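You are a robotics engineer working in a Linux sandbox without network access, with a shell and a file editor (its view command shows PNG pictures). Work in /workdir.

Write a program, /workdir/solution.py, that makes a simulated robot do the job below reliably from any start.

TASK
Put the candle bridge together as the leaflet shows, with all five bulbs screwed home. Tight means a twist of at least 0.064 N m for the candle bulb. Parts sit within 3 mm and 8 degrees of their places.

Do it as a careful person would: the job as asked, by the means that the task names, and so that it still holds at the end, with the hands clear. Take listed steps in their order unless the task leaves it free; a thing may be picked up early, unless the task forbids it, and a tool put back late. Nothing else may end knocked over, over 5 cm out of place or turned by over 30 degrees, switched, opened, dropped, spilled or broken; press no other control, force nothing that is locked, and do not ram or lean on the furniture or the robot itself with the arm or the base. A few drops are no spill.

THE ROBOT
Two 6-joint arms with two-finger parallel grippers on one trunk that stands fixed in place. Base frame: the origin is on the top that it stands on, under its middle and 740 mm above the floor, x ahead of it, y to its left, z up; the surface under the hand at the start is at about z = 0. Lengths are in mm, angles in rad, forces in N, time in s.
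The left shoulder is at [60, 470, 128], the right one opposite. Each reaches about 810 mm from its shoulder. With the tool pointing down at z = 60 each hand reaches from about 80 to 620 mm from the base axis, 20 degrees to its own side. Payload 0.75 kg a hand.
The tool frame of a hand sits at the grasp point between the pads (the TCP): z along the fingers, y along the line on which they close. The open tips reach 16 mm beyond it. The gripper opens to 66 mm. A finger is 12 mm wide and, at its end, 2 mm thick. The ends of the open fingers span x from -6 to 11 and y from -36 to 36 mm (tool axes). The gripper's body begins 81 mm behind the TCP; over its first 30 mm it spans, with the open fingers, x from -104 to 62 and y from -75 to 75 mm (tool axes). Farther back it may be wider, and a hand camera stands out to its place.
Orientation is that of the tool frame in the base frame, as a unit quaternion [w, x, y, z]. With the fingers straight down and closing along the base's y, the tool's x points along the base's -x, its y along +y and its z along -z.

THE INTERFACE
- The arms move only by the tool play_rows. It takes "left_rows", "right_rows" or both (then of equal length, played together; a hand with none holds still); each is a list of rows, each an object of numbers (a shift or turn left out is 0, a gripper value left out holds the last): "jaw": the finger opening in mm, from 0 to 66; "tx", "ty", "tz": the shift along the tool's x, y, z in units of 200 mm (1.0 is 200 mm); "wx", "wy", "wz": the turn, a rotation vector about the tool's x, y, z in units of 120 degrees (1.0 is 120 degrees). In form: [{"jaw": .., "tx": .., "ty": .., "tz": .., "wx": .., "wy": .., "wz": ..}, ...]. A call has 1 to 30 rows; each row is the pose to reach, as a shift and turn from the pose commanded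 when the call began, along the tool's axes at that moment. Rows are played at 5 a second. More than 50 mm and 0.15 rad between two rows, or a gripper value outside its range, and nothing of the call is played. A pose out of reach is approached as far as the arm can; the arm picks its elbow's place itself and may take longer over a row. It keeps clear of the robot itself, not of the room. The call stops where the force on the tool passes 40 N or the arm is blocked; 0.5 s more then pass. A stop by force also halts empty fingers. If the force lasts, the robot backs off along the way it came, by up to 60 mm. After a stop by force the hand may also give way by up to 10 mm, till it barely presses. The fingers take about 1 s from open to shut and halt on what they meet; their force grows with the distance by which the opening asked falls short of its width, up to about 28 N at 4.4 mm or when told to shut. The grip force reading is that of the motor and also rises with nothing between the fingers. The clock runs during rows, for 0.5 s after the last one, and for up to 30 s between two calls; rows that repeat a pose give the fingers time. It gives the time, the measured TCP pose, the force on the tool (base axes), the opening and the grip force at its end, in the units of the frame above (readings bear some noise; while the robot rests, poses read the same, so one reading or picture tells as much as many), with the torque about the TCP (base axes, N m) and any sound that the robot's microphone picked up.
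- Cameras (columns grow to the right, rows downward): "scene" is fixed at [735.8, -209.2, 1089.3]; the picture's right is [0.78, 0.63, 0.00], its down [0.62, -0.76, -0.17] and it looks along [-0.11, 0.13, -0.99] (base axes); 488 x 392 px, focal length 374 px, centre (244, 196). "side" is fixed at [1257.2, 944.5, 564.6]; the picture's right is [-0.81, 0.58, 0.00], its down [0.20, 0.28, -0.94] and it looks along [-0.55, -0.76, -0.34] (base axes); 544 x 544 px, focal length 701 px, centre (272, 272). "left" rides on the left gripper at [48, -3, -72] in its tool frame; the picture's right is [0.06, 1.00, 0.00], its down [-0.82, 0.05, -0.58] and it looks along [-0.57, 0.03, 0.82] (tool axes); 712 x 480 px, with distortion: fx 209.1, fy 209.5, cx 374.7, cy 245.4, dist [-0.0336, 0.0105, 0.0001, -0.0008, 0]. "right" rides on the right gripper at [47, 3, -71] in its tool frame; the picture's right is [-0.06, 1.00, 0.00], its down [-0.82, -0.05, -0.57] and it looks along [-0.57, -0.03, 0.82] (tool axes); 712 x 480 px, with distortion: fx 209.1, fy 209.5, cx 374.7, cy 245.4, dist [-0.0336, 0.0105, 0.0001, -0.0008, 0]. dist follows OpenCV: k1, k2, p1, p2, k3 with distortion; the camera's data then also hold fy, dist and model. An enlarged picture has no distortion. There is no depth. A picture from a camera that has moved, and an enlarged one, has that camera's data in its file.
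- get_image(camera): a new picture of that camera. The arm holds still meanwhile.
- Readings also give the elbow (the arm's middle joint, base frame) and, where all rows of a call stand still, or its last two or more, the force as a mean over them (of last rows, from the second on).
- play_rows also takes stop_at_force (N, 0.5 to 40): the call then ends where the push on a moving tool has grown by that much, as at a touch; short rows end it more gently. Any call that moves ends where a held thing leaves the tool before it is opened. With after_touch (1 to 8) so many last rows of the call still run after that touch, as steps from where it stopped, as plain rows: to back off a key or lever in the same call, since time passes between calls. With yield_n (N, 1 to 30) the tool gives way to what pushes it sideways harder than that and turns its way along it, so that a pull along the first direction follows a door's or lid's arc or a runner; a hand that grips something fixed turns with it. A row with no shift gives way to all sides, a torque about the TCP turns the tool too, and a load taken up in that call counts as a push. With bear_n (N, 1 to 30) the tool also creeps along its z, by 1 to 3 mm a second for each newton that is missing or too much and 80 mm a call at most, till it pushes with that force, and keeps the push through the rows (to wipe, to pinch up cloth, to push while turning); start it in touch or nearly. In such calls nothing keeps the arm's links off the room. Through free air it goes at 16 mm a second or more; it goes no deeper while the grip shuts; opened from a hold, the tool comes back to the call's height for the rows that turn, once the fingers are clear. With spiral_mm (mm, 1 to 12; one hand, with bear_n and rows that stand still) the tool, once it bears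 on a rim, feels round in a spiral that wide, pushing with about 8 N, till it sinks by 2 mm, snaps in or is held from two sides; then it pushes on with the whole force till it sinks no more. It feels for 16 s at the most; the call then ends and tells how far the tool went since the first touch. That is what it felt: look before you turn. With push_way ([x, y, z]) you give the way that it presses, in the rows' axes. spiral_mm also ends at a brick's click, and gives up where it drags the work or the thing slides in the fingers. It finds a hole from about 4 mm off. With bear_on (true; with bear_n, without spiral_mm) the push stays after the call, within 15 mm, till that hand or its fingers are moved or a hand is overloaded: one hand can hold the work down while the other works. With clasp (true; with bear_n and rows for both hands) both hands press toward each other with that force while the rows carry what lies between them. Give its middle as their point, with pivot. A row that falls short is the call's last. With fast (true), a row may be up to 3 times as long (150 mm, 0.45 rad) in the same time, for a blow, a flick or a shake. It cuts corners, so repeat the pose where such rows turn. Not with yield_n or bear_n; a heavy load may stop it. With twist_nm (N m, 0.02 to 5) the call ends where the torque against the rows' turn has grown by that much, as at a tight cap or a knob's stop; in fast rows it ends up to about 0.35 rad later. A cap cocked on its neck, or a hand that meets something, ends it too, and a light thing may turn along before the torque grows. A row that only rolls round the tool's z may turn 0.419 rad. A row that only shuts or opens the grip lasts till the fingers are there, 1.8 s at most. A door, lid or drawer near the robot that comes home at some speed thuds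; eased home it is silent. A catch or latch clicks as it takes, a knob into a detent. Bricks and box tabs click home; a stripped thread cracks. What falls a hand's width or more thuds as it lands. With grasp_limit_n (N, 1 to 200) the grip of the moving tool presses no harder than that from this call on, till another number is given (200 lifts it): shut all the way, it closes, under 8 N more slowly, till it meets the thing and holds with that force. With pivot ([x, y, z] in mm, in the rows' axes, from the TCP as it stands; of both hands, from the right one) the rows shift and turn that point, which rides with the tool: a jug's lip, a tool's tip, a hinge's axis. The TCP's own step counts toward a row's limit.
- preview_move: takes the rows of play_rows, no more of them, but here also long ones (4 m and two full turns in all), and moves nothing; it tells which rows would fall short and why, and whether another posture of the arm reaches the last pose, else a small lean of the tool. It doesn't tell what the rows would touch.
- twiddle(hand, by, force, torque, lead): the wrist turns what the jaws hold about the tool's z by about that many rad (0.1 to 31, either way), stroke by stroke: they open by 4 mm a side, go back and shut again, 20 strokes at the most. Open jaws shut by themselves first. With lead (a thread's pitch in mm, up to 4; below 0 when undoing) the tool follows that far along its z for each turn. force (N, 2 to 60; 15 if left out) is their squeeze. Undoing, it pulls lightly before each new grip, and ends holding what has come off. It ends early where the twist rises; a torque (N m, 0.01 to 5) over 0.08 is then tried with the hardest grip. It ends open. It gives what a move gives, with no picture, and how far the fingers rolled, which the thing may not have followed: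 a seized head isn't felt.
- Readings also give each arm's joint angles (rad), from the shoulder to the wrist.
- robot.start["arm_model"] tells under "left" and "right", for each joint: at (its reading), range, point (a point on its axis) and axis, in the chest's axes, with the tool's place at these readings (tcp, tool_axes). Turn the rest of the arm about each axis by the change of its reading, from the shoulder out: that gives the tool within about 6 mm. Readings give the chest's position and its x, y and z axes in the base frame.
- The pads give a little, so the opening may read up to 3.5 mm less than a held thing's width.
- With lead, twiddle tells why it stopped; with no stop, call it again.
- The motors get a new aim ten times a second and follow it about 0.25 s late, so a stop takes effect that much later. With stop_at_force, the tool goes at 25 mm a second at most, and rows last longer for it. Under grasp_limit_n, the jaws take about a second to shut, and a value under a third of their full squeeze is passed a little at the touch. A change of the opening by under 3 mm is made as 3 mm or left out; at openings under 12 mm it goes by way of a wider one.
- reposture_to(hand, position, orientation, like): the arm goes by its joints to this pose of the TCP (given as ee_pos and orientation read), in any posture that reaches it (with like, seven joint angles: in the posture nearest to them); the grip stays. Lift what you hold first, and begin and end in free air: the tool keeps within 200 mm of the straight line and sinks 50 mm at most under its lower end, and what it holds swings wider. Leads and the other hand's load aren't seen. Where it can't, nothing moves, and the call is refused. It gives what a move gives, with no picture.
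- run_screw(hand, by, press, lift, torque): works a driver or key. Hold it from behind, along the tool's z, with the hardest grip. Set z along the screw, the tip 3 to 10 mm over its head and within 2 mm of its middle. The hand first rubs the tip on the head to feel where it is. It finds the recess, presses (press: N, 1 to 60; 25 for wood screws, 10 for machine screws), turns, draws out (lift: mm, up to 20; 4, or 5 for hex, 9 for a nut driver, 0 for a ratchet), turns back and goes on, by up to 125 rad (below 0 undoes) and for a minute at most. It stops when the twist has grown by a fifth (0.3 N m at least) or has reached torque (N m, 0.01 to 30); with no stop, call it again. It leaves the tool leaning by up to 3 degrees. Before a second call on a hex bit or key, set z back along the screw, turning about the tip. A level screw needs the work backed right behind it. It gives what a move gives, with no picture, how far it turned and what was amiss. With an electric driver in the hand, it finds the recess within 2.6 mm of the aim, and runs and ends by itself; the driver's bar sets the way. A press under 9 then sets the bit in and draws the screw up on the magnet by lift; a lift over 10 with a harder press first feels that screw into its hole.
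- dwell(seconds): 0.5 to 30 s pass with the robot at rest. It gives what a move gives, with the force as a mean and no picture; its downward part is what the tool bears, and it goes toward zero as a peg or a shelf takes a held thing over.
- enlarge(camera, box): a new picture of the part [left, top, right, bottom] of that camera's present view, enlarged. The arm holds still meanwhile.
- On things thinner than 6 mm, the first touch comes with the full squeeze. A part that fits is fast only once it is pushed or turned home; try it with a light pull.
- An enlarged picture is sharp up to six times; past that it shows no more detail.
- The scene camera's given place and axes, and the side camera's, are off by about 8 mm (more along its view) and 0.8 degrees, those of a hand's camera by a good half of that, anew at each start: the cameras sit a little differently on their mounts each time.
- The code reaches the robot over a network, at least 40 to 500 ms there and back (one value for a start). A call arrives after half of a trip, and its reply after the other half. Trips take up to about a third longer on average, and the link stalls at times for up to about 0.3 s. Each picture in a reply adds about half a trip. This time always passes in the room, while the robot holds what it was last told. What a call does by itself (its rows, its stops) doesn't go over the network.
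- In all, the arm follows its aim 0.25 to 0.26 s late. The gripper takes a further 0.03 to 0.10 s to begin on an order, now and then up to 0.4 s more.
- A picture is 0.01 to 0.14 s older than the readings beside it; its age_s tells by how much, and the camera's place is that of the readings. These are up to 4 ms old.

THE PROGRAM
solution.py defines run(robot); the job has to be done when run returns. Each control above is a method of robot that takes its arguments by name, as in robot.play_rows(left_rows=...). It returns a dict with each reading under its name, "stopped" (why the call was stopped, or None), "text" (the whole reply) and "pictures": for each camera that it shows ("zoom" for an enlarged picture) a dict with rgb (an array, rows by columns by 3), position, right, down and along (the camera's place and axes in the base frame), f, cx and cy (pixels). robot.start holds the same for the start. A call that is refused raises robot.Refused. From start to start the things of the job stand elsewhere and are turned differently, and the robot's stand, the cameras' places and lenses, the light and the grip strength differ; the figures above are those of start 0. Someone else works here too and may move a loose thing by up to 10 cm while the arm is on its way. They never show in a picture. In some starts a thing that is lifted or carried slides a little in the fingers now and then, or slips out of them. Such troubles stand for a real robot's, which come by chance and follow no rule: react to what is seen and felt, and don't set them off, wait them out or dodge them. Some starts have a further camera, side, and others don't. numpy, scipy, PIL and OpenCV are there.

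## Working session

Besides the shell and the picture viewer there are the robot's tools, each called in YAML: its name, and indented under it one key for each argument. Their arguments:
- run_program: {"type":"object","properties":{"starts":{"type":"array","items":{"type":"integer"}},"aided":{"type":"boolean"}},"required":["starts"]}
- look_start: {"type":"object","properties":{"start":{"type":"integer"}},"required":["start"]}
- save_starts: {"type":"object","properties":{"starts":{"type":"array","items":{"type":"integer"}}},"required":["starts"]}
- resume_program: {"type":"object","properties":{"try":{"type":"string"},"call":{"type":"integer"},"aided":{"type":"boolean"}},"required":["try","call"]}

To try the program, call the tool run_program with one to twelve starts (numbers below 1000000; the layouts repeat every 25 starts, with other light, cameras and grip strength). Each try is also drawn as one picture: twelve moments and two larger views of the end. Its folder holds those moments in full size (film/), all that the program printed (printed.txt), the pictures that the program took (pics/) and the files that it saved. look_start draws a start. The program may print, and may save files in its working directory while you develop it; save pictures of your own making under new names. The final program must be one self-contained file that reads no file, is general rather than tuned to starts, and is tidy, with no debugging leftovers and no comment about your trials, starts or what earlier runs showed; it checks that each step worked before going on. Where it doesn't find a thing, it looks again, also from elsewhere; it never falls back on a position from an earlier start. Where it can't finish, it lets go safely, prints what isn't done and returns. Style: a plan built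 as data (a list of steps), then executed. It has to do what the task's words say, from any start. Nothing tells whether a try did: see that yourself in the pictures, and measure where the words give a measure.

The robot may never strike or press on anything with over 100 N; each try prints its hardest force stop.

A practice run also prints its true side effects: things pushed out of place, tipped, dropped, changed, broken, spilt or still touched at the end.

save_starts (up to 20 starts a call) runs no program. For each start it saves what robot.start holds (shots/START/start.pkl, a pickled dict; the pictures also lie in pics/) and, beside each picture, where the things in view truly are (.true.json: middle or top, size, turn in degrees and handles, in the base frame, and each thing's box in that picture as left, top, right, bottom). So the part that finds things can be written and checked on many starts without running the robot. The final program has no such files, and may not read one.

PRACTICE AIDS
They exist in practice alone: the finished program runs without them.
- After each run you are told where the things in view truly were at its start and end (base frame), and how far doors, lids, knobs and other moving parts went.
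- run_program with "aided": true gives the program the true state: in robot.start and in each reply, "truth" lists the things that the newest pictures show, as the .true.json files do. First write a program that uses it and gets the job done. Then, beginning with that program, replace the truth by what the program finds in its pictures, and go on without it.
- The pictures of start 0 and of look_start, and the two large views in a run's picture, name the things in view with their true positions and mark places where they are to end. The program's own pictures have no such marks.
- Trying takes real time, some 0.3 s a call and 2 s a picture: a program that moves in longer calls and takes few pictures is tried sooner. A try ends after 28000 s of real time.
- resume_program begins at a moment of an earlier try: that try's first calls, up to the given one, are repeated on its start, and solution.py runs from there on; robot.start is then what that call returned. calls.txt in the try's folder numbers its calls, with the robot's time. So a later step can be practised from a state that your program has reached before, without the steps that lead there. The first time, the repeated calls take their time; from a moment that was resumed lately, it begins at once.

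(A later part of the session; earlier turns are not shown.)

```bash
cd /workdir; cat src/g_world.py src/h_plan.py src/j_run.py
```

```text
# ---------------------------------------------------------------- what is known of the workplace

COUNTS = {'tree': 4, 'cup': 5, 'sleeve': 5, 'bulb': 5}
POST_MOUTHS = [foot + POST_HEIGHT * UP for foot in POST_FEET]
# How far below the mouth of its place a part's foot is when it is let go, and when it is at rest.
LET_GO = {'tree': 9.0, 'cup': 22.0, 'sleeve': 35.0, 'bulb': 4.2}
AT_REST = {'tree': 12.0, 'cup': POST_HEIGHT + 0.7, 'sleeve': POST_HEIGHT - 1.7, 'bulb': 4.2}
STAND_DEPTHS = {'tree': 12.0, 'bulb': 10.3}
BULB_HOME = 9.7


class Spot:
    """A place for a part: a hole or post of a fixture with the depths below its mouth, or a patch of the table."""

    def __init__(self, kind, fixture, mouth, let_go=0.0, at_rest=0.0, axis=UP, risk=0.0):
        self.kind, self.fixture, self.mouth, self.axis = kind, fixture, np.array(mouth, float), axis
        self.let_go, self.at_rest, self.risk = let_go, at_rest, risk

    def pose(self, world, depth):
        own = axis_pose(self.mouth - depth * UP, self.axis)
        return world.fixtures[self.fixture] @ own if self.fixture else own


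SEATS = {kind: [Spot(kind, 'bridge', mouth, LET_GO[kind], AT_REST[kind], risk=1.0)
                for mouth in (TREE_HOLES if kind == 'tree' else POST_MOUTHS)] for kind in SHAPES}
STAND_SPOTS = [Spot(kind, 'stand', mouth, depth - 1, depth, risk=0.7)
               for kind, depth in STAND_DEPTHS.items() for mouth in STAND_HOLES[kind]]
SOCKET_SPOTS = [Spot('tree', 'bridge', mouth, 9.0, 11.0, risk=0.7) for mouth in POST_MOUTHS[1:4]]


class World:
    """The poses of the fixtures and of the parts."""

    def __init__(self, fixtures):
        self.fixtures, self.parts = fixtures, []
        self.terrain = Terrain(fixtures)

    def solids(self, *names):
        return [solid for name in names for solid in placed(FIXTURES[name], self.fixtures[name])]

    def screens(self):
        return [(LEAFLET_SPACE, self.fixtures['leaflet']), (BEYOND_TABLE, self.fixtures['edge'])]

    def loose(self, kind=None):
        return [part for part in self.parts if not part.seat and kind in (None, part.kind)]

    def seated(self):
        return [part for part in self.parts if part.seat]

    def in_seat(self, seat):
        return next((part for part in self.parts if part.seat is seat), None)

    def short_of(self):
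        return [kind for kind, count in COUNTS.items() if sum(part.kind == kind for part in self.parts) < count]

    def adopt(self, fixtures):
        """Take in new poses of fixtures; the seated parts ride with the bridge."""
        back = inverse(self.fixtures['bridge'])
        self.fixtures.update(fixtures)
        for part in self.seated():
            part.T = self.fixtures['bridge'] @ back @ part.T
        self.terrain = Terrain(self.fixtures)

    def is_free(self, spot):
        T = spot.pose(self, spot.at_rest)
        centre, r = apply(T, SHAPES[spot.kind].centre), SHAPES[spot.kind].r
        others = self.parts if spot.kind == 'tree' else self.loose()
        return not self.in_seat(spot) and clearance([part.solid for part in others], centre) > r + 1

    def evidence(self, view, around, radius, screens=()):
        evidence = Evidence(view.around(around, radius, 0.8), self.terrain, self.solids('bridge', 'rack', 'stand'),
                            self.screens() + list(screens))
        evidence.explain(self.seated())
        return evidence

    def update(self, view, around, radius, screens=(), spots=()):
        """Find anew the loose parts that a view shows about a point; those that it hides are kept as they were."""
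        evidence = self.evidence(view, around, radius + 45, screens)
        inside = [part for part in self.loose() if dist(part.centre[:2], around[:2]) < radius]
        shown = [part for part in inside if evidence.shows(part, [other for other in self.parts if other is not part])]
        kept = [part for part in self.parts if part not in shown]
        evidence.explain(kept)
        homes = [Part(spot.kind, spot.pose(self, spot.at_rest)) for spot in STAND_SPOTS + list(spots)]
        homes = [part for part in homes if dist(part.centre[:2], around[:2]) < radius]
        found = evidence.find(around, radius, homes)
        for part in found:
            twins = [old for old in self.loose(part.kind) if dist(old.centre, part.centre) < 1.6 * part.shape.r]
            part.failures = max([old.failures for old in twins], default=0)
            kept = [old for old in kept if old not in twins]
        self.parts = kept + found
        for kind, count in COUNTS.items():
            spare = sum(part.kind == kind for part in self.parts) - count
            for part in sorted(self.loose(kind), key=lambda part: part.share + 0.1 * (part in found))[:max(spare, 0)]:
                self.parts.remove(part)
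        return [part for part in found if part in self.parts]


# ---------------------------------------------------------------- room for the hand

def hand_points():
    """Points on the hand (tool frame), on which side of the jaw each rides, and how many of them are the fingers'."""
    finger = []
    for z in (16, 11, 5, -3, -13, -25, -38, -50, -63):
        left, right, inner, outer = (np.interp(-z, -FINGER[:, 0], FINGER[:, k]) for k in range(1, 5))
        finger += [(x, outer, z) for x in np.linspace(left, right, 3 if z > 0 else 4)] + [(left, inner, z), (right, inner, z)]
    finger = np.array(finger)
    body = [(x, y, -76) for x in (-19, 0, 19) for y in np.linspace(-75, 75, 11)]
    body += [(x, y, -98) for x in (-19, 19) for y in (-75, 75)] + [(x, y, -97) for x in (-35, 32) for y in (-25, 0, 25)]
    body += [(x, y, z) for x in (42, 62) for y in (-8, 8) for z in (-72, -94)]
    body += [(x, y, z) for x, z in ((-114, -118), (-105, -96), (-84, -105), (-62, -114), (-48, -105)) for y in (-23, 0, 23)]
    body += [(40 * np.cos(a), 40 * np.sin(a), z) for a in np.arange(8) * np.pi / 4 for z in (-135, -190)]
    sides = np.r_[np.full(len(finger), -1), np.ones(len(finger)), np.zeros(len(body))]
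    return np.float32(np.vstack([finger * (1, -1, 1), finger, body])), np.float32(sides), 2 * len(finger)


HAND_POINTS, JAW_SIDES, FINGER_POINTS = hand_points()
ARM_POINTS = 8
# Room sideways (by its number) and below that fingers, body and arm must have, should have and would like,
# and what each lack costs; last, the room on a journey.
ROOM_SIZES = (0, 2, 4, 8, 14, 42, 60)
ROOM_NEEDS = np.repeat([((0, 0), (1, 1), (2, 2), (4, 18)), ((2, 4), (3, 7), (4, 12), (4, 20)),
                        ((5, 40), (5, 50), (6, 60), (6, 62))],
                       (FINGER_POINTS, len(HAND_POINTS) - FINGER_POINTS, ARM_POINTS), 0).astype(np.int32)
ROOM_COSTS = (np.inf, 1.2, 0.4)
SKINS = {kind: shape.skin(0.7)[:, :3] for kind, shape in SHAPES.items()}
LONGEST = 598.0


class Room:
    """The heights of all that stands on the table, widened by several margins."""

    def __init__(self, world, without=()):
        self.cells, heights = world.terrain.cells, world.terrain.heights.copy()
        pegs = [apply(T, PEG.skin(0.7)[:, :3]) for shape, T in world.solids('rack') if shape is PEG]
        sheet = np.mgrid[-205:8:0.7, -219:219:0.7, 0:1].reshape(3, -1).T
        sheet[:, 2] = np.interp(sheet[:, 0], (-205, -160, -148, 8), (0, 270, 270, 0))
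        X = np.vstack(pegs + [apply(world.fixtures['leaflet'], sheet)]
                      + [apply(part.T, SKINS[part.kind]) for part in world.parts if part not in without])
        np.maximum.at(heights.ravel(), self.cells(X), np.round(X[:, 2]).astype(np.int16))
        self.maps = np.array([cv2.dilate(heights, cv2.getStructuringElement(
            cv2.MORPH_ELLIPSE if r < 20 else cv2.MORPH_RECT, (2 * r + 1,) * 2)) for r in ROOM_SIZES])

    def spare(self, X, needs):
        return (X[..., 2] - needs[:, 1] - self.maps.take(self.cells(X) + needs[:, 0] * self.maps[0].size)).min(-1)

    @staticmethod
    def points(arm, q, jaw):
        elbow, wrist, tool = chain(q + arm.zeros)
        tool = np.float32(arm.foot @ tool)
        hand = HAND_POINTS @ np.swapaxes(tool[:, :3, :3], 1, 2) + tool[:, None, :3, 3]
        hand += JAW_SIDES[:, None] * (tool[:, :3, 1] * np.float32(jaw / 2).reshape(-1, 1))[:, None]
        links = [elbow * 0.6, elbow * 0.8] + [elbow + (wrist - elbow) * t for t in np.linspace(0, 1, ARM_POINTS - 2)]
        return np.concatenate([hand, np.float32(apply(arm.foot, np.stack(links, 1)))], 1)

    def cost(self, arm, q, jaw):
        """How cramped the arm is at each set of joint angles."""
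        X, cost, k = self.points(arm, q, jaw), np.zeros(len(q)), np.arange(len(q))
        for rung in (2, 1, 0):
            k = k[self.spare(X[k], ROOM_NEEDS[:, rung]) < 0]
            cost[k] = ROOM_COSTS[rung]
        return cost

    def headroom(self, arm, q):
        """The height that the arm and its load have to spare on a journey, at each set of joint angles."""
        spare = self.spare(self.points(arm, q, max(arm.jaw, arm.opening)), ROOM_NEEDS[:, 3])
        if arm.held:
            T = arm.tool_at(q) @ arm.held.grip
            load = arm.held.part.shape.corners @ np.swapaxes(T[:, :3, :3], 1, 2) + T[:, None, :3, 3]
            spare = np.minimum(spare, self.spare(load, ROOM_NEEDS[:1, 3]))
        return spare


def raised(tools, by):
    """Tool poses moved as nearly upwards as they can be with a thing staying between the open fingers."""
    across = tools[..., :3, 1]
    return shifted(tools, by * unit(UP - across * across[..., 2:]))


def column(arm, T):
    """Joint angles on the way up from a tool pose, every 10 mm, drawn in where the arm is too short."""
    rises = np.arange(0.0, 380, 10)[:, None]
    slanting = np.minimum(rises, 0 if arm.held else 30)
    tools = shifted(raised(T, slanting), (rises - slanting) * UP)
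    wrists = tools[:, :3, 3] - tools[:, :3, 2] * HAND - arm.foot[:3, 3]
    longest = np.clip(dist(wrists[0]), LONGEST, LONGEST + 3)
    beyond = np.hypot(*wrists[:, :2].T) - np.sqrt(np.maximum(longest ** 2 - wrists[:, 2] ** 2, 200 ** 2))
    path = arm.joints_for(shifted(tools, -unit(wrists * (1, 1, 0)) * np.maximum(beyond, 0)[:, None]))
    for below, q in zip(path, path[1:]):
        if np.abs(q - below)[3:].max() > 0.3 or q[4] < JOINT_LOW[4] + 0.03:
            q[3:] = below[3:]
        np.clip(q, JOINT_LOW, JOINT_HIGH, out=q)
    return path


def first_clear(room, arm, path):
    return int(np.argmax(np.r_[room.headroom(arm, path[:-1]) >= 0, True]))


def clear_above(room, arm, T, least=0):
    path = column(arm, T)
    return arm.tool_at(path[max(least, first_clear(room, arm, path))])


def route(room, arm, goal):
    """The lowest clear way to a tool pose, as three joint paths: up, across and down."""
    columns = [column(arm, T) for T in (arm.tool, goal)]
    clear = [first_clear(room, arm, path) for path in columns]
    heights = [arm.tool_at(path)[:, 2, 3] for path in columns]
    for level in range(0, 460, 15):
        up, down = (path[:max(k, np.searchsorted(z, level)) + 1] for path, k, z in zip(columns, clear, heights))
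        across = np.linspace(up[-1], down[-1], int(np.abs(up[-1] - down[-1]) @ (70, 70, 50, 20, 20, 12)) + 2)
        if room.headroom(arm, across).min() >= -2:
            return up, across, down[::-1]
    return None


# ---------------------------------------------------------------- choosing grips and carries

PAD = np.array([4.5, 0.7, 11.0])
BEARINGS = np.arange(90) * 4 * DEG
ABOVE = 14.0
JAW_ROOM = (7.0, 3.5)
# The camera sees little of a part that points at it, and little of the bridge from under a level hand.
LEAN_RISKS = ((-78, -65, -55, -45, -12, 0, 55, 65, 78, 90, 110), (0.3, 0.1, 0.2, 0.7, 0.7, 0, 0, 0.2, 1.0, 2.0, 0.6))


def grip_pose(height, lean, pad=PAD):
    """A part's pose in the tool when a point of the pads is at a height on its axis and the tool leans from that axis."""
    R = rot_y(np.pi - lean * DEG)
    return inverse(pose(R, height * UP - R @ pad))


class Grips:
    """Ways to hold a part: for each one its pose in the tool, its width between the pads and a risk."""

    def __init__(self, rows):
        self.rows = rows
        self.poses, self.widths, self.risks = (np.array(values) for values in zip(*rows))


def firm_grips(kind, heights):
    leans = [0] + [sign * lean for lean in (12, 24, 35, 45, 55, 65, 78, 90, 110, 130) for sign in (1, -1)]
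    return Grips([(grip_pose(height, lean), 2 * SHAPES[kind].r, risk + np.interp(lean, *LEAN_RISKS))
                  for height, risk in heights for lean in leans])


def slight_grips(kind, heights):
    """Holds with the very fingertips or from end to end, good enough to shift a part along the table."""
    shape = SHAPES[kind]
    rows = [(grip_pose(height, lean, np.array([x, 0.7, 13.5])), 2 * shape.r, 1.0 + 0.3 * (x != 4.5))
            for height in heights for lean in range(-150, 180, 10) for x in (4.5, 4.5 - 3 * np.sign(lean * np.cos(lean * DEG)))]
    for angle, x in itertools.product((90, -90), (4.5, 2.5, 6.5)):
        R = rot_about(0, angle * DEG)
        rows.append((pose(R, (x, 0.7, 11) - R @ shape.centre), shape.top - shape.bottom, 1.2 + 0.3 * (x != 4.5)))
    return Grips(rows)


FIRM = {'tree': firm_grips('tree', ((20, 0), (24.5, 0.1))), 'cup': firm_grips('cup', ((6.5, 0), (9, 0.15))),
        'sleeve': firm_grips('sleeve', ((30, 0.1), (48, 0))), 'bulb': firm_grips('bulb', ((17.5, 0), (23, 0.4)))}
SLIGHT = {'tree': slight_grips('tree', (15, 20, 25)), 'cup': slight_grips('cup', (6, 9)),
          'sleeve': slight_grips('sleeve', (8, 30, 52)), 'bulb': slight_grips('bulb', (14, 20, 27, 32))}


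def strain(arm, tools):
    """Joint angles for tool poses, and how awkward each is; infinite where it is out of reach."""
    q = arm.joints_for(tools)
    length = np.linalg.norm(tools[..., :3, 3] - tools[..., :3, 2] * HAND - arm.foot[:3, 3], axis=-1)
    cost = (np.maximum(length - 560, 0) / 36) ** 2 + 0.5 * (1 + tools[..., 2, 2]) + 0.5 * np.abs(tools[..., 2, 1])
    cost += 0.08 * q[..., 3] ** 2 + 0.02 * q[..., 5] ** 2 + 3 * np.maximum(0.5 - q[..., 4], 0)
    inside = ((q > JOINT_LOW + 0.04) & (q < JOINT_HIGH - 0.06)).all(-1)
    return q, np.where(inside & (length < LONGEST) & (tools[..., 2, 2] < 0.1), cost, np.inf)


def judge(room, arm, tools, widths, lift):
    """The cost of each tool pose for taking or leaving a part of some width, and the jaw opening to use."""
    q, cost = strain(arm, tools)
    k, widths = cost < np.inf, np.broadcast_to(widths, cost.shape)
    above, there = strain(arm, raised(tools[k], lift))
    cost[k] = np.where(np.abs(above - q[k]).max(1, initial=0) < 0.8, np.maximum(cost[k], there), np.inf)
    cramped, jaws = np.full(cost.shape, np.inf), np.zeros(cost.shape)
    for spare, risk in zip(JAW_ROOM, (0.0, 0.5)):
        jaw, tight = np.minimum(widths + 2 * spare, WIDE_OPEN), np.where((cost < np.inf) & (cramped > risk), risk, np.inf)
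        k = tight < np.inf
        tight[k] += room.cost(arm, q[k], jaw[k])
        k = (tight < np.inf) & (np.abs(tools[..., 2, 1]) > 0.1)
        tight[k] = np.maximum(tight[k], room.cost(arm, arm.joints_for(raised(tools[k], 15)), jaw[k]))
        jaws, cramped = np.where(tight < cramped, jaw, jaws), np.minimum(cramped, tight)
    return cost + cramped, jaws


class Holds:
    """For a part's pose, each grip's best tool pose about the part's axis, with its cost and its jaw opening."""

    def __init__(self, room, arm, T, grips, lift):
        tools = (T @ pose(rot_z(BEARINGS)))[None] @ inverse(grips.poses)[:, None]
        cost, jaws = judge(room, arm, tools, grips.widths[:, None], lift)
        beside = sum(np.minimum(np.roll(cost, by, 1), 4) for by in (-2, -1, 1, 2)) / 4
        cost = 0.85 * cost + 0.15 * beside
        best = np.arange(len(tools)), cost.argmin(1)
        self.cost, self.tools, self.jaws = cost[best], tools[best], jaws[best]


def pick_poses(part):
    """A sleeve is the same from either end."""
    T = axis_pose(part.T[:3, 3], part.axis, UP if abs(part.axis[2]) < 0.99 else (1, 0, 0))
    if part.kind == 'sleeve' and part.axis[2] < 0.8:
        return [T, T @ pose(rot_y(np.pi), (0, 0, part.shape.top))]
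    return [T]


def table_spots(world, room, kind, lying):
    """Clear patches of the table before the bridge and beside the boards."""
    shape, B = SHAPES[kind], world.fixtures['bridge']
    places = [np.array([x, y, 0.0]) for x, y in itertools.product(B[0, 3] + np.array([-115, 115]), (-90, -30, 30, 90))]
    places += [np.array([x, y, 0.0]) for x, y in itertools.product((330, 460), (-560, -490, -340, 340, 490, 560))]
    places = [p for p in places if room.maps[6 if lying else 5].take(room.cells(p)) == 0
              and p[0] < world.fixtures['edge'][0, 3] - 80]
    if not lying:
        return [Spot(kind, None, p - shape.bottom * UP, risk=0.3) for p in places if kind in ('cup', 'sleeve')]
    axes = directions(np.pi / 2, np.arange(8) * np.pi / 4)
    return [Spot(kind, None, p + shape.r * UP - axis * shape.centre[2], axis=axis, risk=3.0)
            for side in (-1, 1) for p in sorted(places, key=lambda p: dist(p, (400, side * 400, 0)))[:1] for axis in axes]


class Carry:
    """An arm takes a part at a tool pose, with a jaw opening, for a spot; grip is the part's pose in the tool."""

    def __init__(self, cost, arm, part, T, tool, jaw, width, spot):
        self.cost, self.arm, self.part, self.tool, self.jaw, self.width, self.spot = cost, arm, part, tool, jaw, width, spot
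        self.grip, self.for_seat = inverse(tool) @ T, True


class Planner:
    """Finds the first carry on the cheapest way of some parts of one kind to any of some goals."""

    CARRY = 2.0

    def __init__(self, world, arms, kind, goals=None, without=()):
        self.world, self.arms, self.kind, self.without = world, arms, kind, without
        self.room, self.known = Room(world, without), {}
        self.upright = [spot for spot in SOCKET_SPOTS + SEATS['bulb'] if spot.kind == kind and world.is_free(spot)]
        self.upright += table_spots(world, self.room, kind, False)
        self.lying = table_spots(world, self.room, kind, True)
        self.goals = goals or self.upright + self.lying

    def holds(self, arm, spot, grips):
        return Holds(self.room, arm, spot.pose(self.world, spot.let_go), grips, spot.let_go + ABOVE)

    def costs(self, spot):
        """The cost of each arm and firm grip at a spot."""
        if spot not in self.known:
            self.known[spot] = np.array([self.holds(arm, spot, FIRM[self.kind]).cost for arm in self.arms])
        return self.known[spot]

    def stages(self):
        """Ever more spots, each with the cost of getting on from it to a goal, and the cost that is good enough."""
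        for stations, good_enough in (([], 6.5), (self.upright, 13.0), (self.upright + self.lying, 16.0)):
            spots = self.goals + [spot for spot in stations if spot not in self.goals]
            there = np.array([self.costs(spot) for spot in spots])
            left = np.array([0 if spot in self.goals else np.inf for spot in spots])
            for _ in range(3):
                onward = there + FIRM[self.kind].risks + self.CARRY + (there + left[:, None, None]).min(0)
                left = np.minimum(left, onward.min((1, 2)) + [spot.risk for spot in spots])
            yield spots, left, good_enough

    def first_carry(self, parts):
        rooms = {part: Room(self.world, [part, *self.without]) for part in parts}
        places = [(part, T, a, arm) for part in parts for T in pick_poses(part) for a, arm in enumerate(self.arms)]
        grips, choices = FIRM[self.kind], []
        picks = [Holds(rooms[part], arm, T, grips, 25.0) for part, T, _, arm in places]

        def choose(place, holds, grips, onward, spots):
            part, T, _, arm = place
            total = onward + holds.cost + grips.risks + self.CARRY
            s, g = np.unravel_index(total.argmin(), total.shape)
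            if total[s, g] < np.inf:
                choices.append(Carry(total[s, g], arm, part, T, holds.tools[g], holds.jaws[g], grips.widths[g], spots[s]))

        def best():
            return min(choices, key=lambda carry: carry.cost + carry.part.failures, default=None)

        for spots, left, good_enough in self.stages():
            there = np.array([self.costs(spot) for spot in spots]) + left[:, None, None]
            for place, holds in zip(places, picks):
                choose(place, holds, grips, there[:, place[2]], spots)
            if choices and best().cost < good_enough:
                return best()
        flat = [k for k, spot in enumerate(spots) if not spot.fixture and left[k] < np.inf]
        for place in places if flat else ():
            part, T, _, arm = place
            cost = Holds(rooms[part], arm, T, SLIGHT[self.kind], 12.0).cost + SLIGHT[self.kind].risks
            if cost.min() < np.inf:
                grips = Grips([SLIGHT[self.kind].rows[g] for g in np.argsort(cost)[:8]])
                onward = np.array([self.holds(arm, spots[k], grips).cost + left[k] for k in flat])
                choose(place, Holds(rooms[part], arm, T, grips, 12.0), grips, onward, [spots[k] for k in flat])
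        return best()

    def leave(self, carry):
        """The spot, the tool pose there and the jaw opening that suit the grip that a part is truly held in."""
        grips = Grips([(carry.grip, carry.width, 0.0)])
        holds = self.holds(carry.arm, carry.spot, grips)
        if holds.cost[0] < np.inf and self.world.is_free(carry.spot):
            return carry.spot, holds.tools[0], holds.jaws[0]
        spots, left, _ = list(self.stages())[-1]
        holds = [self.holds(carry.arm, spot, grips) for spot in spots]
        total = np.minimum(left, 50) + [hold.cost[0] for hold in holds]
        k = total.argmin()
        return (spots[k], holds[k].tools[0], holds[k].jaws[0]) if total[k] < np.inf else None


def carried_along(tool, old, new):
    """A tool pose moved with a part, without following the part's turn about its own axis."""
    return nudged(tool, np.r_[new[:3, 3] - old[:3, 3], turn_onto(old[:3, 2], new[:3, 2])], old[:3, 3])


def viewpoint(room, arm, at, solids, aside=0.0, distance=210.0):
    """A clear tool pose from which the camera sees a point between the fingers, from a bearing beside the arm's own."""
    bearing = np.arctan2(*(at - arm.shoulder)[1::-1])
    swing, tilt, roll = np.mgrid[-60:61:30, 0:61:15, -150:151:50].reshape(3, -1) * DEG
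    R = tool_axes(bearing + swing, tilt, roll)
    sight = R @ unit((-0.35, 0, 1))
    tools = pose(R, at - distance * sight - R @ arm.mount[:3, 3])
    q, cost = strain(arm, tools)
    cost += 3 * np.linalg.norm(sight - directions(152 * DEG, bearing + aside), axis=1) + 0.1 * np.abs(q - arm.q).sum(1)
    cost[room.headroom(arm, q) < 0] = np.inf
    order = [k for k in np.argsort(cost)[:30] if cost[k] < np.inf]
    return next((tools[k] for k in order if not hidden(solids, at - distance * sight[k], at[None])[0]), None)


SCREW_GRIPS = np.array([grip_pose(18, 0, np.array([0, 0.7, 11]))] + [grip_pose(18.5, lean) for lean in (15, 25, 35, 45, 55, 65)])
SCREW_JAW = 32.0


def longest_stroke(room, arms, T):
    """The arm, the grip and the bearings of the longest clockwise turn that a hand can give a bulb."""
    strokes = []
    for arm, (g, grip) in itertools.product(arms, enumerate(SCREW_GRIPS)):
        tools = T @ pose(rot_z(-BEARINGS)) @ inverse(grip)
        q, cost = strain(arm, tools)
        cost[cost < np.inf] += room.cost(arm, q[cost < np.inf], SCREW_JAW) * 3
        linked = (np.maximum(cost, np.roll(cost, -1)) < 3) & (np.abs(q - np.roll(q, -1, 0)).max(1) < 0.2)
        for first in np.nonzero(linked & ~np.roll(linked, 1))[0]:
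            arc = np.argmin(np.roll(linked, -first)) * BEARINGS[1]
            strokes.append((arc * (1.5 if g == 0 else 1 - 0.03 * g), arm, grip, -BEARINGS[first], arc))
    return max(strokes, key=lambda stroke: stroke[0])[1:] if strokes else None


# ---------------------------------------------------------------- the plan

def make_plan(world):
    """The leaflet's steps; within each, the places that are hardest to reach come first."""
    order = {'tree': sorted(SEATS['tree'], key=lambda seat: abs(seat.pose(world, 0)[1, 3])),
             'cup': SEATS['cup'][::-1], 'sleeve': SEATS['sleeve'][::-1], 'bulb': SEATS['bulb']}
    plan = [('calibrate', 0), ('calibrate', 1)]
    for kind in ('tree', 'cup', 'sleeve', 'bulb'):
        for seat in order[kind]:
            plan += [('fill', seat)] + [('screw', seat)] * (kind == 'bulb')
        plan.append(('inspect', (kind,)))
    return plan


def run(robot):
    job = Job(robot)
    job.survey()
    for action, what in make_plan(job.world):
        for _ in range(16):
            try:
                job.recover()
                if action == 'calibrate':
                    job.calibrate(job.arms[what])
                    break
                if action == 'fill' and job.fill(what):
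                    break
                if action == 'screw':
                    job.screw(what)
                    break
                if action == 'inspect':
                    job.inspect(what)
                    break
            except Mishap as mishap:
                print(mishap)
        else:
            print('not done:', action)
            break
    for arm in job.arms:
        job.park(arm)
```

```bash
cd /workdir; cat src/f_parts.py src/e_scene.py
```

```text
# ---------------------------------------------------------------- finding the loose parts

# Colours are binned by log(red / green), log(blue / green) and log(green).
COLOUR_LOW, COLOUR_STEP = np.float32([-1.4, -2.2, 2.4]), np.float32([0.04, 0.05, 0.16])
COLOUR_BINS = (64, 52, 21)
# Each paint's shades from dark to light in those terms, and how far it strays from them.
SHADES = {
    WHITE: ([(0.22, -0.36, 4.3), (0.1, -0.2, 5.0), (0.04, -0.1, 5.35), (0, -0.02, 5.55)], (0.05, 0.07, 0.2)),
    BRASS: ([(0.8, -1.0, 3.3), (0.48, -1.45, 4.3), (0.27, -1.15, 4.95), (0.12, -0.75, 5.4), (0, -0.2, 5.55)],
            (0.11, 0.25, 0.2)),
    GREEN: ([(-0.5, -0.75, 3.3), (-0.9, -0.87, 4.0), (-0.65, -0.6, 4.8)], (0.25, 0.16, 0.3)),
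    GLASS: ([(0.22, -0.75, 4.5), (0.13, -0.63, 5.13), (0.02, -0.35, 5.5)], (0.06, 0.1, 0.2)),
    DARK: ([(0.1, -0.35, 2.8), (0.15, -0.4, 3.6), (0.1, -0.3, 4.5)], (0.15, 0.18, 0.3)),
    WOOD: ([(0.25, -0.55, 4.3), (0.12, -0.35, 5.3)], (0.12, 0.16, 0.3)),
}
SEED_PAINTS = {'tree': GREEN, 'cup': BRASS, 'sleeve': WHITE, 'bulb': GLASS}
TABLE, RACK, STAND, BASE, BRASSWORK = range(5)


def colour_bins(rgb):
    r, g, b = np.moveaxis(np.log(rgb + 6), -1, 0)
    cells = ((np.stack([r - g, b - g, g], -1) - COLOUR_LOW) / COLOUR_STEP).astype(np.int16)
    return np.ravel_multi_index(np.moveaxis(cells, -1, 0), COLOUR_BINS, mode='clip')


def paint_density(shades, stray):
    cells = (np.indices(COLOUR_BINS).reshape(3, -1).T + 0.5) * COLOUR_STEP + COLOUR_LOW
    line = np.vstack([np.linspace(a, b, 5) for a, b in zip(shades, shades[1:])])
    density = sum(np.exp(-0.5 * (((cells - shade) / stray) ** 2).sum(1)) for shade in line)
    return (density / density.sum()).astype(np.float32)


DENSITIES = {paint: paint_density(*shades) for paint, shades in SHADES.items()}


class Terrain:
    """The height and the kind of the surface over each millimetre of the table, with the fixtures alone."""

    LOW, SIZE = np.array([0.0, -800.0]), (900, 1600)

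    def __init__(self, fixtures):
        self.heights, self.labels = np.zeros(self.SIZE, np.int16), np.zeros(self.SIZE, np.uint8)
        for name, label in (('rack', RACK), ('stand', STAND), ('bridge', BASE)):
            for shape, T in placed(FIXTURES[name], fixtures[name]):
                if isinstance(shape, Block) or shape is POST:
                    corners = apply(T, shape.corners)
                    rim = cv2.convexHull(np.int32((corners[:, :2] - self.LOW)[:, ::-1] * 16 - 8))
                    cv2.fillConvexPoly(self.heights, rim, round(corners[:, 2].max()), shift=4)
                    cv2.fillConvexPoly(self.labels, rim, BRASSWORK if shape is POST else label, shift=4)
        self.least, self.most = cv2.erode(self.heights, np.ones((7, 7))), cv2.dilate(self.heights, np.ones((5, 5)))

    def cells(self, X):
        i = np.clip(X[..., 0] - self.LOW[0], 0, self.SIZE[0] - 1).astype(np.int32)
        return i * self.SIZE[1] + np.clip(X[..., 1] - self.LOW[1], 0, self.SIZE[1] - 1).astype(np.int32)

    def cast(self, eye, rays):
        """Where falling rays first meet the surface, and its kind there."""
        slope = rays / np.minimum(rays[..., 2:], -0.05)
        z = np.zeros(rays.shape[:-1], np.float32)
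        for level in np.r_[2:24:2, 24:160:4]:
            z[self.heights.take(self.cells(eye + slope * (level - eye[2]))) >= level] = level
        X = eye + slope * (z[..., None] - eye[2])
        return X, self.labels.take(self.cells(X))


class Stencil:
    """Points on a shape's outline and on its face as seen from each angle to its axis, from its middle."""

    STEP, EDGES, SPOTS = 7.5 * DEG, 48, 40

    def __init__(self, shape, crispness):
        skin = shape.skin(1.5)
        points, tangents, paints, weights = [], [], [], []
        for angle in np.arange(25) * self.STEP:
            towards = np.array([np.sin(angle), 0, np.cos(angle)])
            eye = shape.centre + 500 * towards
            edge = shape.outline(eye, 1.0)
            lengths = np.linalg.norm(np.cross(unit(edge[:, 3:6]), towards), axis=1)
            areas = np.maximum(skin[:, 3:6] @ towards, 0) * ~shape.hides(eye, skin[:, :3] + 0.4 * skin[:, 3:6]) * 1.5 ** 2
            edge, face = (rows[np.searchsorted(np.cumsum(w), (np.arange(n) + 0.5) / n * w.sum())]
                          for rows, w, n in ((edge, lengths, self.EDGES), (skin, areas, self.SPOTS)))
            points.append(np.vstack([edge[:, :3], face[:, :3], edge[:, :3] + unit(edge[:, 3:6])]) - shape.centre)
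            paints.append(face[:, 6].astype(int))
            weights.append(np.r_[np.full(self.EDGES, lengths.sum() / self.EDGES / 8 * crispness),
                                 np.full(self.SPOTS, areas.sum() / self.SPOTS / 40 / crispness)])
        self.points, self.paints, self.weights = np.float32(points), np.array(paints), np.float32(weights)
        outer = shape.skin(4.0)
        outer = outer[(outer[:, :2] * outer[:, 3:5]).sum(1) > 0]
        self.hull = np.float32(np.vstack([shape.corners, outer[:, :3]]) - shape.centre)

    def resting_height(self, terrain, heights, centres, axes):
        """The height of the middle when the shape is let down onto the terrain without turning."""
        X = self.hull @ np.swapaxes(axis_pose(centres, axes, -UP)[:, :3, :3], 1, 2).astype(np.float32)
        return (heights.take(terrain.cells(X + np.float32(centres[:, None]))) - X[..., 2]).max(1)


STENCILS = {kind: Stencil(shape, 0.65 if kind == 'tree' else 1) for kind, shape in SHAPES.items()}


class Part:
    """A part: T is its pose, with z along its axis; seat is the place on the bridge that it is in, if any."""

    def __init__(self, kind, T, score=0.0):
        self.kind, self.shape, self.T, self.score = kind, SHAPES[kind], T, score
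        self.share, self.seat, self.failures, self.doubts = 1.0, None, 0, 0
        self.exact = self.checked = self.tight = False

    @property
    def centre(self):
        return apply(self.T, self.shape.centre)

    @property
    def axis(self):
        return self.T[:3, 2]

    @property
    def solid(self):
        return self.shape, self.T


def directions(tilt, bearing):
    return np.stack(np.broadcast_arrays(np.sin(tilt) * np.cos(bearing), np.sin(tilt) * np.sin(bearing), np.cos(tilt)), -1)


SLANTS = np.array([(tilt / 180 * np.pi, 2 * np.pi * k / n) for tilt, n in
                   ((0, 1), (20, 10), (36, 16), (52, 22), (70, 26), (90, 32), (110, 24), (145, 12), (180, 1))
                   for k in range(n)])
STEEPEST = {'tree': 120 * DEG, 'cup': np.pi, 'sleeve': np.pi / 2, 'bulb': 120 * DEG}


class Evidence:
    """For each pixel of a view, how much its colour and its edges speak for a part rather than for what is known."""

    def __init__(self, view, terrain, fixtures, screens):
        self.view, self.terrain = view, terrain
        size = (view.width, view.height)
        rays = view.rays(np.moveaxis(np.mgrid[:view.height:3, :view.width:3][::-1], 0, -1) + 1)
        X, labels = terrain.cast(view.eye, rays)
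        blind = hidden(screens, view.eye, X.reshape(-1, 3)).reshape(labels.shape) | (unit(rays)[..., 2] > -0.15)
        self.places = X
        self.floor, labels, blind = (cv2.resize(a, None, fx=3, fy=3, interpolation=cv2.INTER_NEAREST)[:size[1], :size[0]]
                                     for a in (np.float32(X[..., 2]), labels, np.uint8(blind)))
        self.floor = cv2.erode(self.floor, np.ones((3, 3)))
        self.sharp = np.zeros((16, view.height, view.width), np.float32)
        self.edges, self.colours = self.sharp[:8], self.sharp[8:]
        self.edges[:] = np.clip(directed_edges(view.blurred(0.6)) / 0.24 - 1, -0.5, 1.3)
        self.explain_edges(fixtures)
        busy = cv2.morphologyEx(np.uint8(self.edges.max(0) > 1), cv2.MORPH_CLOSE, np.ones((29, 29)))
        bins, plain = colour_bins(view.blurred(0.6)), (blind == 0) & (busy == 0)
        usual = np.zeros(bins.shape, np.float32)
        for label in (TABLE, RACK, STAND, BASE):
            counts = np.bincount(bins[plain & (labels == label)], minlength=np.prod(COLOUR_BINS))
            density = gaussian_filter(np.float32(counts.reshape(COLOUR_BINS)), (0.8, 0.8, 1.5)) / (counts.sum() + 50)
            near = cv2.dilate(np.uint8(labels == label), np.ones((7, 7))) > 0
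            usual = np.maximum(usual, density.take(bins) * near)
        for paint, density in DENSITIES.items():
            rival = DENSITIES[{WHITE: GLASS, GLASS: WHITE}.get(paint, paint)] * (paint in (WHITE, GLASS))
            self.colours[paint] = np.clip(np.log((density + 1e-5).take(bins) / (usual + (0.2 * rival + 4e-5).take(bins)))
                                          / 2.5, -0.7, 1)
        posts = cv2.dilate(np.uint8(labels == BRASSWORK), np.ones((7, 7))) > 0
        self.colours[:, posts] = np.minimum(self.colours[:, posts], 0)
        self.blind = blind > 0
        self.sharp[:, self.blind] = 0
        self.broad = np.empty_like(self.sharp)
        for k, layer in enumerate(self.sharp):
            self.broad[k] = cv2.GaussianBlur(cv2.dilate(layer, np.ones((4, 4))) - 0.15 if k < 8 else layer, (0, 0), 1)

    def cover(self, solids, grown):
        mask = np.zeros((self.view.height, self.view.width), np.uint8)
        for shape, T in solids:
            if apply(inverse(self.view.T), T[:3, 3])[2] > 60:
                uv = np.clip(self.view.project(apply(T, shape.corners)), -2000, 4000)
                cv2.fillConvexPoly(mask, cv2.convexHull(np.int32(uv * 16)), 1, shift=4)
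        return cv2.dilate(mask, np.ones((2 * grown + 1,) * 2))

    def explain_edges(self, solids):
        outline = Outline(self.view, solids, spacing=2.0)
        u, v = np.round(outline.uv).astype(int).T
        marks = np.zeros(self.edges.shape, np.uint8)
        for step in (-1, 0, 1):
            marks[(direction_bins(outline.normal) + step) % 8, v, u] = 1
        for edges, mark in zip(self.edges, marks):
            np.minimum(edges, -0.1, out=edges, where=cv2.dilate(mark, np.ones((5, 5))) > 0)

    def explain(self, parts):
        mask = self.cover([part.solid for part in parts], 1) > 0
        for maps in (self.sharp, self.broad):
            maps[:, mask] = -0.15

    def samples(self, kind, centres, axes):
        """For parts at some poses: the stencil's points in the picture, their heights, their layers and weights."""
        view, stencil, n = self.view, STENCILS[kind], Stencil.EDGES
        towards = unit(view.eye - centres)
        k = np.round(np.arccos(np.clip((towards * axes).sum(1), -1, 1)) / Stencil.STEP).astype(int)
        T = axis_pose(centres, axes, towards)
        M = np.concatenate([(inverse(view.T) @ T)[:, :3], T[:, 2:3]], 1).astype(np.float32)
        X = stencil.points[k] @ np.swapaxes(M[..., :3], 1, 2) + M[:, None, :, 3]
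        uv = X[..., :2] / np.maximum(X[..., 2:3], 1) * np.float32(view.f) + np.float32(view.middle + 0.5)
        bins = direction_bins((uv[:, -n:] - uv[:, :n])[..., ::-1] * np.float32([1, -1]))
        return uv[:, :-n], X[:, :-n, 3], np.c_[bins, 8 + stencil.paints[k]], stencil.weights[k]

    def pixels(self, uv):
        u, v = np.clip(uv[..., 0], 0, self.view.width - 1), np.clip(uv[..., 1], 0, self.view.height - 1)
        return v.astype(np.int32) * self.view.width + u.astype(np.int32)

    def scores(self, kind, centres, axes):
        """The evidence for a part at each of some poses, and the most that it could be."""
        uv, z, layers, weights = self.samples(kind, centres, axes)
        pixels = self.pixels(uv)
        shown = self.view.contains(uv, 1) & (z > self.floor.take(pixels) - 3) & ~self.blind.take(pixels)
        seen = np.where(shown, self.sharp.take(pixels + layers * self.blind.size), -0.1)
        return (seen * weights).sum(1), (shown * weights).sum(1)

    def sweep(self, kind, centres, axes, reach):
        """For parts at some poses, the shift in the picture that suits each best, and the rough evidence there."""
        uv, _, layers, weights = self.samples(kind, centres, axes)
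        steps = np.arange(-(reach // 3), reach // 3 + 1, dtype=np.int32) * 3
        shifts = np.array([(u, v) for u in steps for v in steps if u * u + v * v <= reach ** 2 + 1])
        places = (self.pixels(uv) + layers * self.blind.size)[:, None, ::2] + (shifts @ (1, self.view.width))[:, None]
        rough = (self.broad.take(places, mode='clip') @ weights[:, ::2, None])[..., 0] * 2
        return shifts[rough.argmax(1)], rough.max(1)

    def seeds(self, kind, around, radius):
        scale = self.view.f / dist(around, self.view.eye)
        strength = cv2.GaussianBlur(np.maximum(self.colours[SEED_PAINTS[kind]], -0.1), (0, 0),
                                    SHAPES[kind].r * 0.55 * scale)
        width = 2 * int(8 * scale) + 1
        v, u = np.nonzero((strength >= cv2.dilate(strength, np.ones((width, width)))) & (strength > 0.12))
        order = np.argsort(-strength[v, u])
        X = self.places[v[order] // 3, u[order] // 3]
        return X[np.linalg.norm((X - around)[:, :2], axis=1) < radius][:14]

    def best_at(self, kind, seed):
        """The part of a kind that best suits what is seen about a point of the terrain: standing, lying or leaning."""
        rng, shape, stencil = np.random.default_rng(0), SHAPES[kind], STENCILS[kind]
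        ray = (seed - self.view.eye) / (seed[2] - self.view.eye[2])

        def middles(guesses):
            rise = guesses[..., 4] + np.abs(np.cos(guesses[..., 2])) * shape.centre[2] + np.abs(np.sin(guesses[..., 2])) * shape.r
            return seed + guesses[..., :3] * (1, 1, 0) + ray * (rise - seed[2])[..., None]

        def scores(guesses):
            flat = guesses.reshape(-1, 5)
            return self.scores(kind, middles(flat), directions(flat[:, 2], flat[:, 3]))[0].reshape(guesses.shape[:-1])

        slants = SLANTS[SLANTS[:, 0] <= STEEPEST[kind]]
        tilts, guesses = slants[:, 0], np.c_[0 * slants, slants, np.full(len(slants), seed[2])]
        centres, reach = middles(guesses), shape.radius * 0.85 * self.view.f / dist(seed, self.view.eye)
        shifts, rough = self.sweep(kind, centres, directions(*slants.T), int(reach))
        guesses[:, :2] = (self.view.on_level(self.view.project(centres) + shifts, centres[:, 2:]) - centres)[:, :2]
        if rough.max() < 2:
            return None
        levels = np.unique(self.terrain.heights.take(self.terrain.cells(seed + rng.normal(size=(40, 3)) * 14)))[:3]
        starts, freedom = [], []
        for among, count, free in ((tilts == 0, 1, (0, 0)), (tilts == np.pi, 1, (0, 0)), (tilts == np.pi / 2, 2, (0, 1)),
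                                   (np.sin(tilts) > 0.01, 4, (1, 1))):
            for _ in range(count):
                k = np.argmax(np.where(among, rough, -np.inf))
                if among.any() and rough[k] > 0.3 * rough.max():
                    starts += [np.r_[guesses[k, :4], level] for level in levels]
                    freedom += [(1, 1, 0.05 * free[0], 0.06 * free[1], 0)] * len(levels)
                among = among & (directions(*slants.T) @ directions(*slants[k]) < 0.85)
        guesses, freedom = np.array(starts), np.array(freedom)
        for scatter in (2.2, 2.0, 1.6, 1.2, 0.9, 0.6):
            tried = guesses[:, None] + np.vstack([np.zeros(5), rng.normal(size=(30, 5))]) * freedom[:, None] * scatter
            guesses = tried[np.arange(len(tried)), scores(tried).argmax(1)]
        centres, (tilts, bearings), leaning = middles(guesses), guesses[:, 2:4].T, freedom[:, 2] > 0
        lowest, highest = (stencil.resting_height(self.terrain, heights, centres, directions(tilts, bearings))
                           for heights in (self.terrain.least, self.terrain.most))
        centres += ray * (np.clip(np.clip(centres[:, 2], lowest, highest) - centres[:, 2], -8, 8) * leaning)[:, None]
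        rests = [stencil.resting_height(self.terrain, self.terrain.least, centres, directions(tilts + k * 0.1, bearings))
                 for k in range(-2, 3)]
        highest = stencil.resting_height(self.terrain, self.terrain.most, centres, directions(tilts, bearings))
        wobble = np.maximum(np.maximum(rests[1] - rests[0], rests[3] - rests[4]), 0) * leaning
        sunk = np.maximum(rests[2] - centres[:, 2] - 1.5, 0)
        afloat = np.where(leaning, centres[:, 2] - highest - 1,
                          guesses[:, 4] - self.terrain.most.take(self.terrain.cells(centres)))
        doubt = np.minimum(0.15 * wobble + 0.03 * sunk + 0.04 * np.maximum(afloat, 0), 0.45)
        doubt += 0.07 * leaning + 0.05 * (tilts > 2.2)
        worth = self.scores(kind, centres, directions(tilts, bearings))[0] * (1 - doubt) - 3 * doubt
        k = np.argmax(worth)
        axis = directions(tilts[k], bearings[k])
        axis *= -1 if kind == 'sleeve' and axis[2] < 0 else 1
        return Part(kind, axis_pose(centres[k] - axis * shape.centre[2], axis), worth[k])

    def rate(self, part):
        score, most = self.scores(part.kind, part.centre[None], part.axis[None])
        return float(score[0]), float(most[0])

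    def shows(self, part, others):
        """Whether most of a part would be in sight."""
        X = apply(part.T, STENCILS[part.kind].hull[::7] + part.shape.centre)
        uv = self.view.project(X)
        pixels = self.pixels(uv)
        shown = self.view.contains(uv) & ~self.blind.take(pixels) & (X[:, 2] > self.floor.take(pixels) - 3)
        return (shown & ~hidden([other.solid for other in others], self.view.eye, X)).mean() > 0.6

    def best_near(self, part):
        """A part that is known but for a small shift."""
        shifts = np.array(list(itertools.product(np.arange(-2.4, 2.5, 0.8), np.arange(-2.4, 2.5, 0.8), [0])))
        score = self.scores(part.kind, part.centre + shifts, np.tile(part.axis, (len(shifts), 1)))[0]
        return Part(part.kind, shifted(part.T, shifts[np.argmax(score)]), score.max() + 4.0)

    def find(self, around, radius, likely=()):
        """The parts within a radius, the plainest first; each one takes its evidence away from the others."""
        found, rivals = [], [self.best_near(part) for part in likely]
        for again in (False, True):
            rivals += [self.best_at(kind, seed) for kind in SHAPES for seed in self.seeds(kind, around, radius + 15)
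                       if not again or any(dist(seed, part.centre) < 70 for part in found)]
            rivals = [part for part in rivals if part]
            most = {part: self.rate(part)[1] + 3 for part in rivals}
            while rivals:
                best = max(rivals, key=lambda part: part.score / most[part] ** 0.6)
                rivals.remove(best)
                best.share = best.score / most[best]
                if best.score < 4 or best.share < 0.2:
                    continue
                near = [part for part in rivals if dist(part.centre, best.centre) < 90]
                before = [self.rate(part)[0] for part in near]
                self.explain([best])
                found.append(best)
                for part, old in zip(near, before):
                    part.score += self.rate(part)[0] - old
        return found


# ---------------------------------------------------------------- finding the bridge, the boards and the leaflet

FLAT = spread_of((1, 1, 0), (0, 0, 0.01))


def scene_mosaic(robot, T, zoom=4):
    """The scene camera's view, with enlarged tiles wherever it shows the workplace."""
    picture = robot.get_image(camera='scene')['pictures']['scene']
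    view, tile = view_of(picture, T), np.array(picture['rgb'].shape[1::-1])
    uv = view.project(np.mgrid[180:760:25, -620:620:25, 0:61:60].reshape(3, -1).T)
    pixels = cv2.resize(picture['rgb'], None, fx=zoom, fy=zoom, interpolation=cv2.INTER_CUBIC)
    for corner in np.unique((uv[view.contains(uv, 0)] * zoom // tile).astype(int), axis=0) * tile:
        (left, top), (right, bottom) = corner, corner + tile
        box = [int(x // zoom) for x in (left, top, right, bottom)]
        pixels[top:bottom, left:right] = robot.enlarge(camera='scene', box=box)['pictures']['zoom']['rgb']
    return View(pixels, view.f * zoom, (view.middle + 0.5) * zoom - 0.5, view.T, grey_balance(view))


def find_face(view, likeness, face, around, reach):
    """The level pose, within a reach about a point, at which a flat face best covers what the likeness map marks."""
    corner, sides = face[0], face[1:] - face[0]
    sizes = np.linalg.norm(sides, axis=1)
    t = np.linspace(0.06, 0.94, 8)

    def ring(inset):
        low, high = inset / sizes, 1 - inset / sizes
        shares = [(a, b) for a in (low[0], high[0]) for b in t] + [(a, b) for b in (low[1], high[1]) for a in t]
        return corner + np.array(shares) @ sides

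    def scores(guesses, inset, blurred):
        X = np.vstack([ring(inset), ring(-inset)]) @ np.swapaxes(rot_z(guesses[:, 2]), 1, 2)
        uv = view.project(X + guesses[:, None] * (1, 1, 0)).astype(np.float32)
        seen = cv2.remap(blurred, uv, None, cv2.INTER_LINEAR, borderValue=0.5)
        return seen[:, :32].mean(1) - 0.7 * seen[:, 32:].mean(1)

    steps = np.array([16, 16, 6 * DEG])
    guesses = np.array(list(itertools.product(*(np.arange(-r, r + 1e-6, s) for r, s in zip((*reach, 30 * DEG), steps)))))
    guesses[:, :2] += around
    for inset in (16, 10, 6, 6):
        blurred = cv2.GaussianBlur(likeness, (0, 0), inset * view.f / view.eye[2] / 2)
        best = guesses[np.argmax(scores(guesses, inset, blurred))]
        steps = steps / 2
        guesses = best + steps * np.array(list(itertools.product(range(-2, 3), repeat=3)))
    return pose(rot_z(best[2]), (best[0], best[1], 0))


def top_face(solid):
    """A corner and its two neighbours on the broad upper face of a block."""
    block, T = solid
    k = int(np.argmin(block.half))
    corners = block.corners[block.corners[:, k] == block.high[k]]
    return apply(T, corners[:3])


def fit_fixture(view, name, T, spread, screens=(), search=True):
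    solids = placed(FIXTURES[name], T)
    crop = view.around(apply(solids[0][1], solids[0][0].centre), solids[0][0].radius + 40, 1.5 if search else 0.7)
    fit = fit_edges(crop, solids, T[:3, 3].copy(), spread, screens, search, coarse=1)
    return fit.moved(T), fit


def level_pose(T):
    return pose(rot_z(np.arctan2(T[1, 0], T[0, 0])), T[:3, 3] * (1, 1, 0))


def find_fixtures(view, level_camera):
    """Poses of the bridge, the boards and the leaflet; the camera's height and tilt can be put right by the bridge."""
    small = view.shrunk(4)
    r, g, b = np.moveaxis(small.blurred(0.8) + 6, -1, 0)
    red = ramp(g / r, 0.6, 0.45) * ramp(b / g, 0.6, 0.75)
    warm = ramp(r / b, 1.03, 1.07) * ramp(r, 50, 80)
    T = find_face(small, red, top_face(BRIDGE[0]), (470, 0), (180, 260))
    fits = [fit_fixture(view, 'bridge', T @ pose(rot_z(a)), spread_of((10, 6, 10), 0.02)) for a in (0, np.pi)]
    T = max(fits, key=lambda pair: pair[1].found)[0]
    T, fit = fit_fixture(view, 'bridge', T, spread_of(5, 0.01), search=False)
    if fit.found < 0.4:
        return None
    if level_camera:
        view.T = small.T = level_pose(T) @ inverse(T) @ view.T
    else:
        T = fit_fixture(view, 'bridge', level_pose(T), FLAT * 3)[0]
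    found = {'bridge': level_pose(T)}
    boards = [find_face(small, warm * (1 - red), top_face(FIXTURES['stand'][0]), T[:2, 3] + (40, side * 340), (150, 130))
              for side in (-1, 1)]
    warmth = [np.median(cv2.remap(r / b, small.project(apply(B, STAND_HOLES['tree']) + (0, 25, 0))[None]
                                  .astype(np.float32), None, cv2.INTER_LINEAR)) for B in boards]
    for name, B in zip(('rack', 'stand'), boards if warmth[0] > warmth[1] else boards[::-1]):
        fits = [fit_fixture(view, name, B @ pose(rot_z(a)), FLAT * 5) for a in (0, np.pi)]
        found[name] = fit_fixture(view, name, max(fits, key=lambda pair: pair[1].found)[0], FLAT * 2, search=False)[0]
    L = find_face(small, warm, top_face(FIXTURES['leaflet'][0]), T[:2, 3] - (190, 0), (120, 200))
    found['leaflet'] = fit_fixture(view, 'leaflet', L, FLAT * 5)[0]
    found['edge'] = pose(p=(table_edge(small, T[0, 3] + 90), 0, 0))
    return found


def table_edge(view, start):
    """How far ahead the table top ends, going out from a place on it."""
    X = np.moveaxis(np.mgrid[start:900:2, -150:151:10, 0:1][..., 0], 0, -1)
    light = cv2.remap(view.blurred(0.6).mean(-1), view.project(X).astype(np.float32), None, cv2.INTER_LINEAR)
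    light = np.median(light, 1)
    return X[np.argmax(np.r_[light[:-1] < 0.78 * np.median(light[:30]), True]), 0, 0]
```

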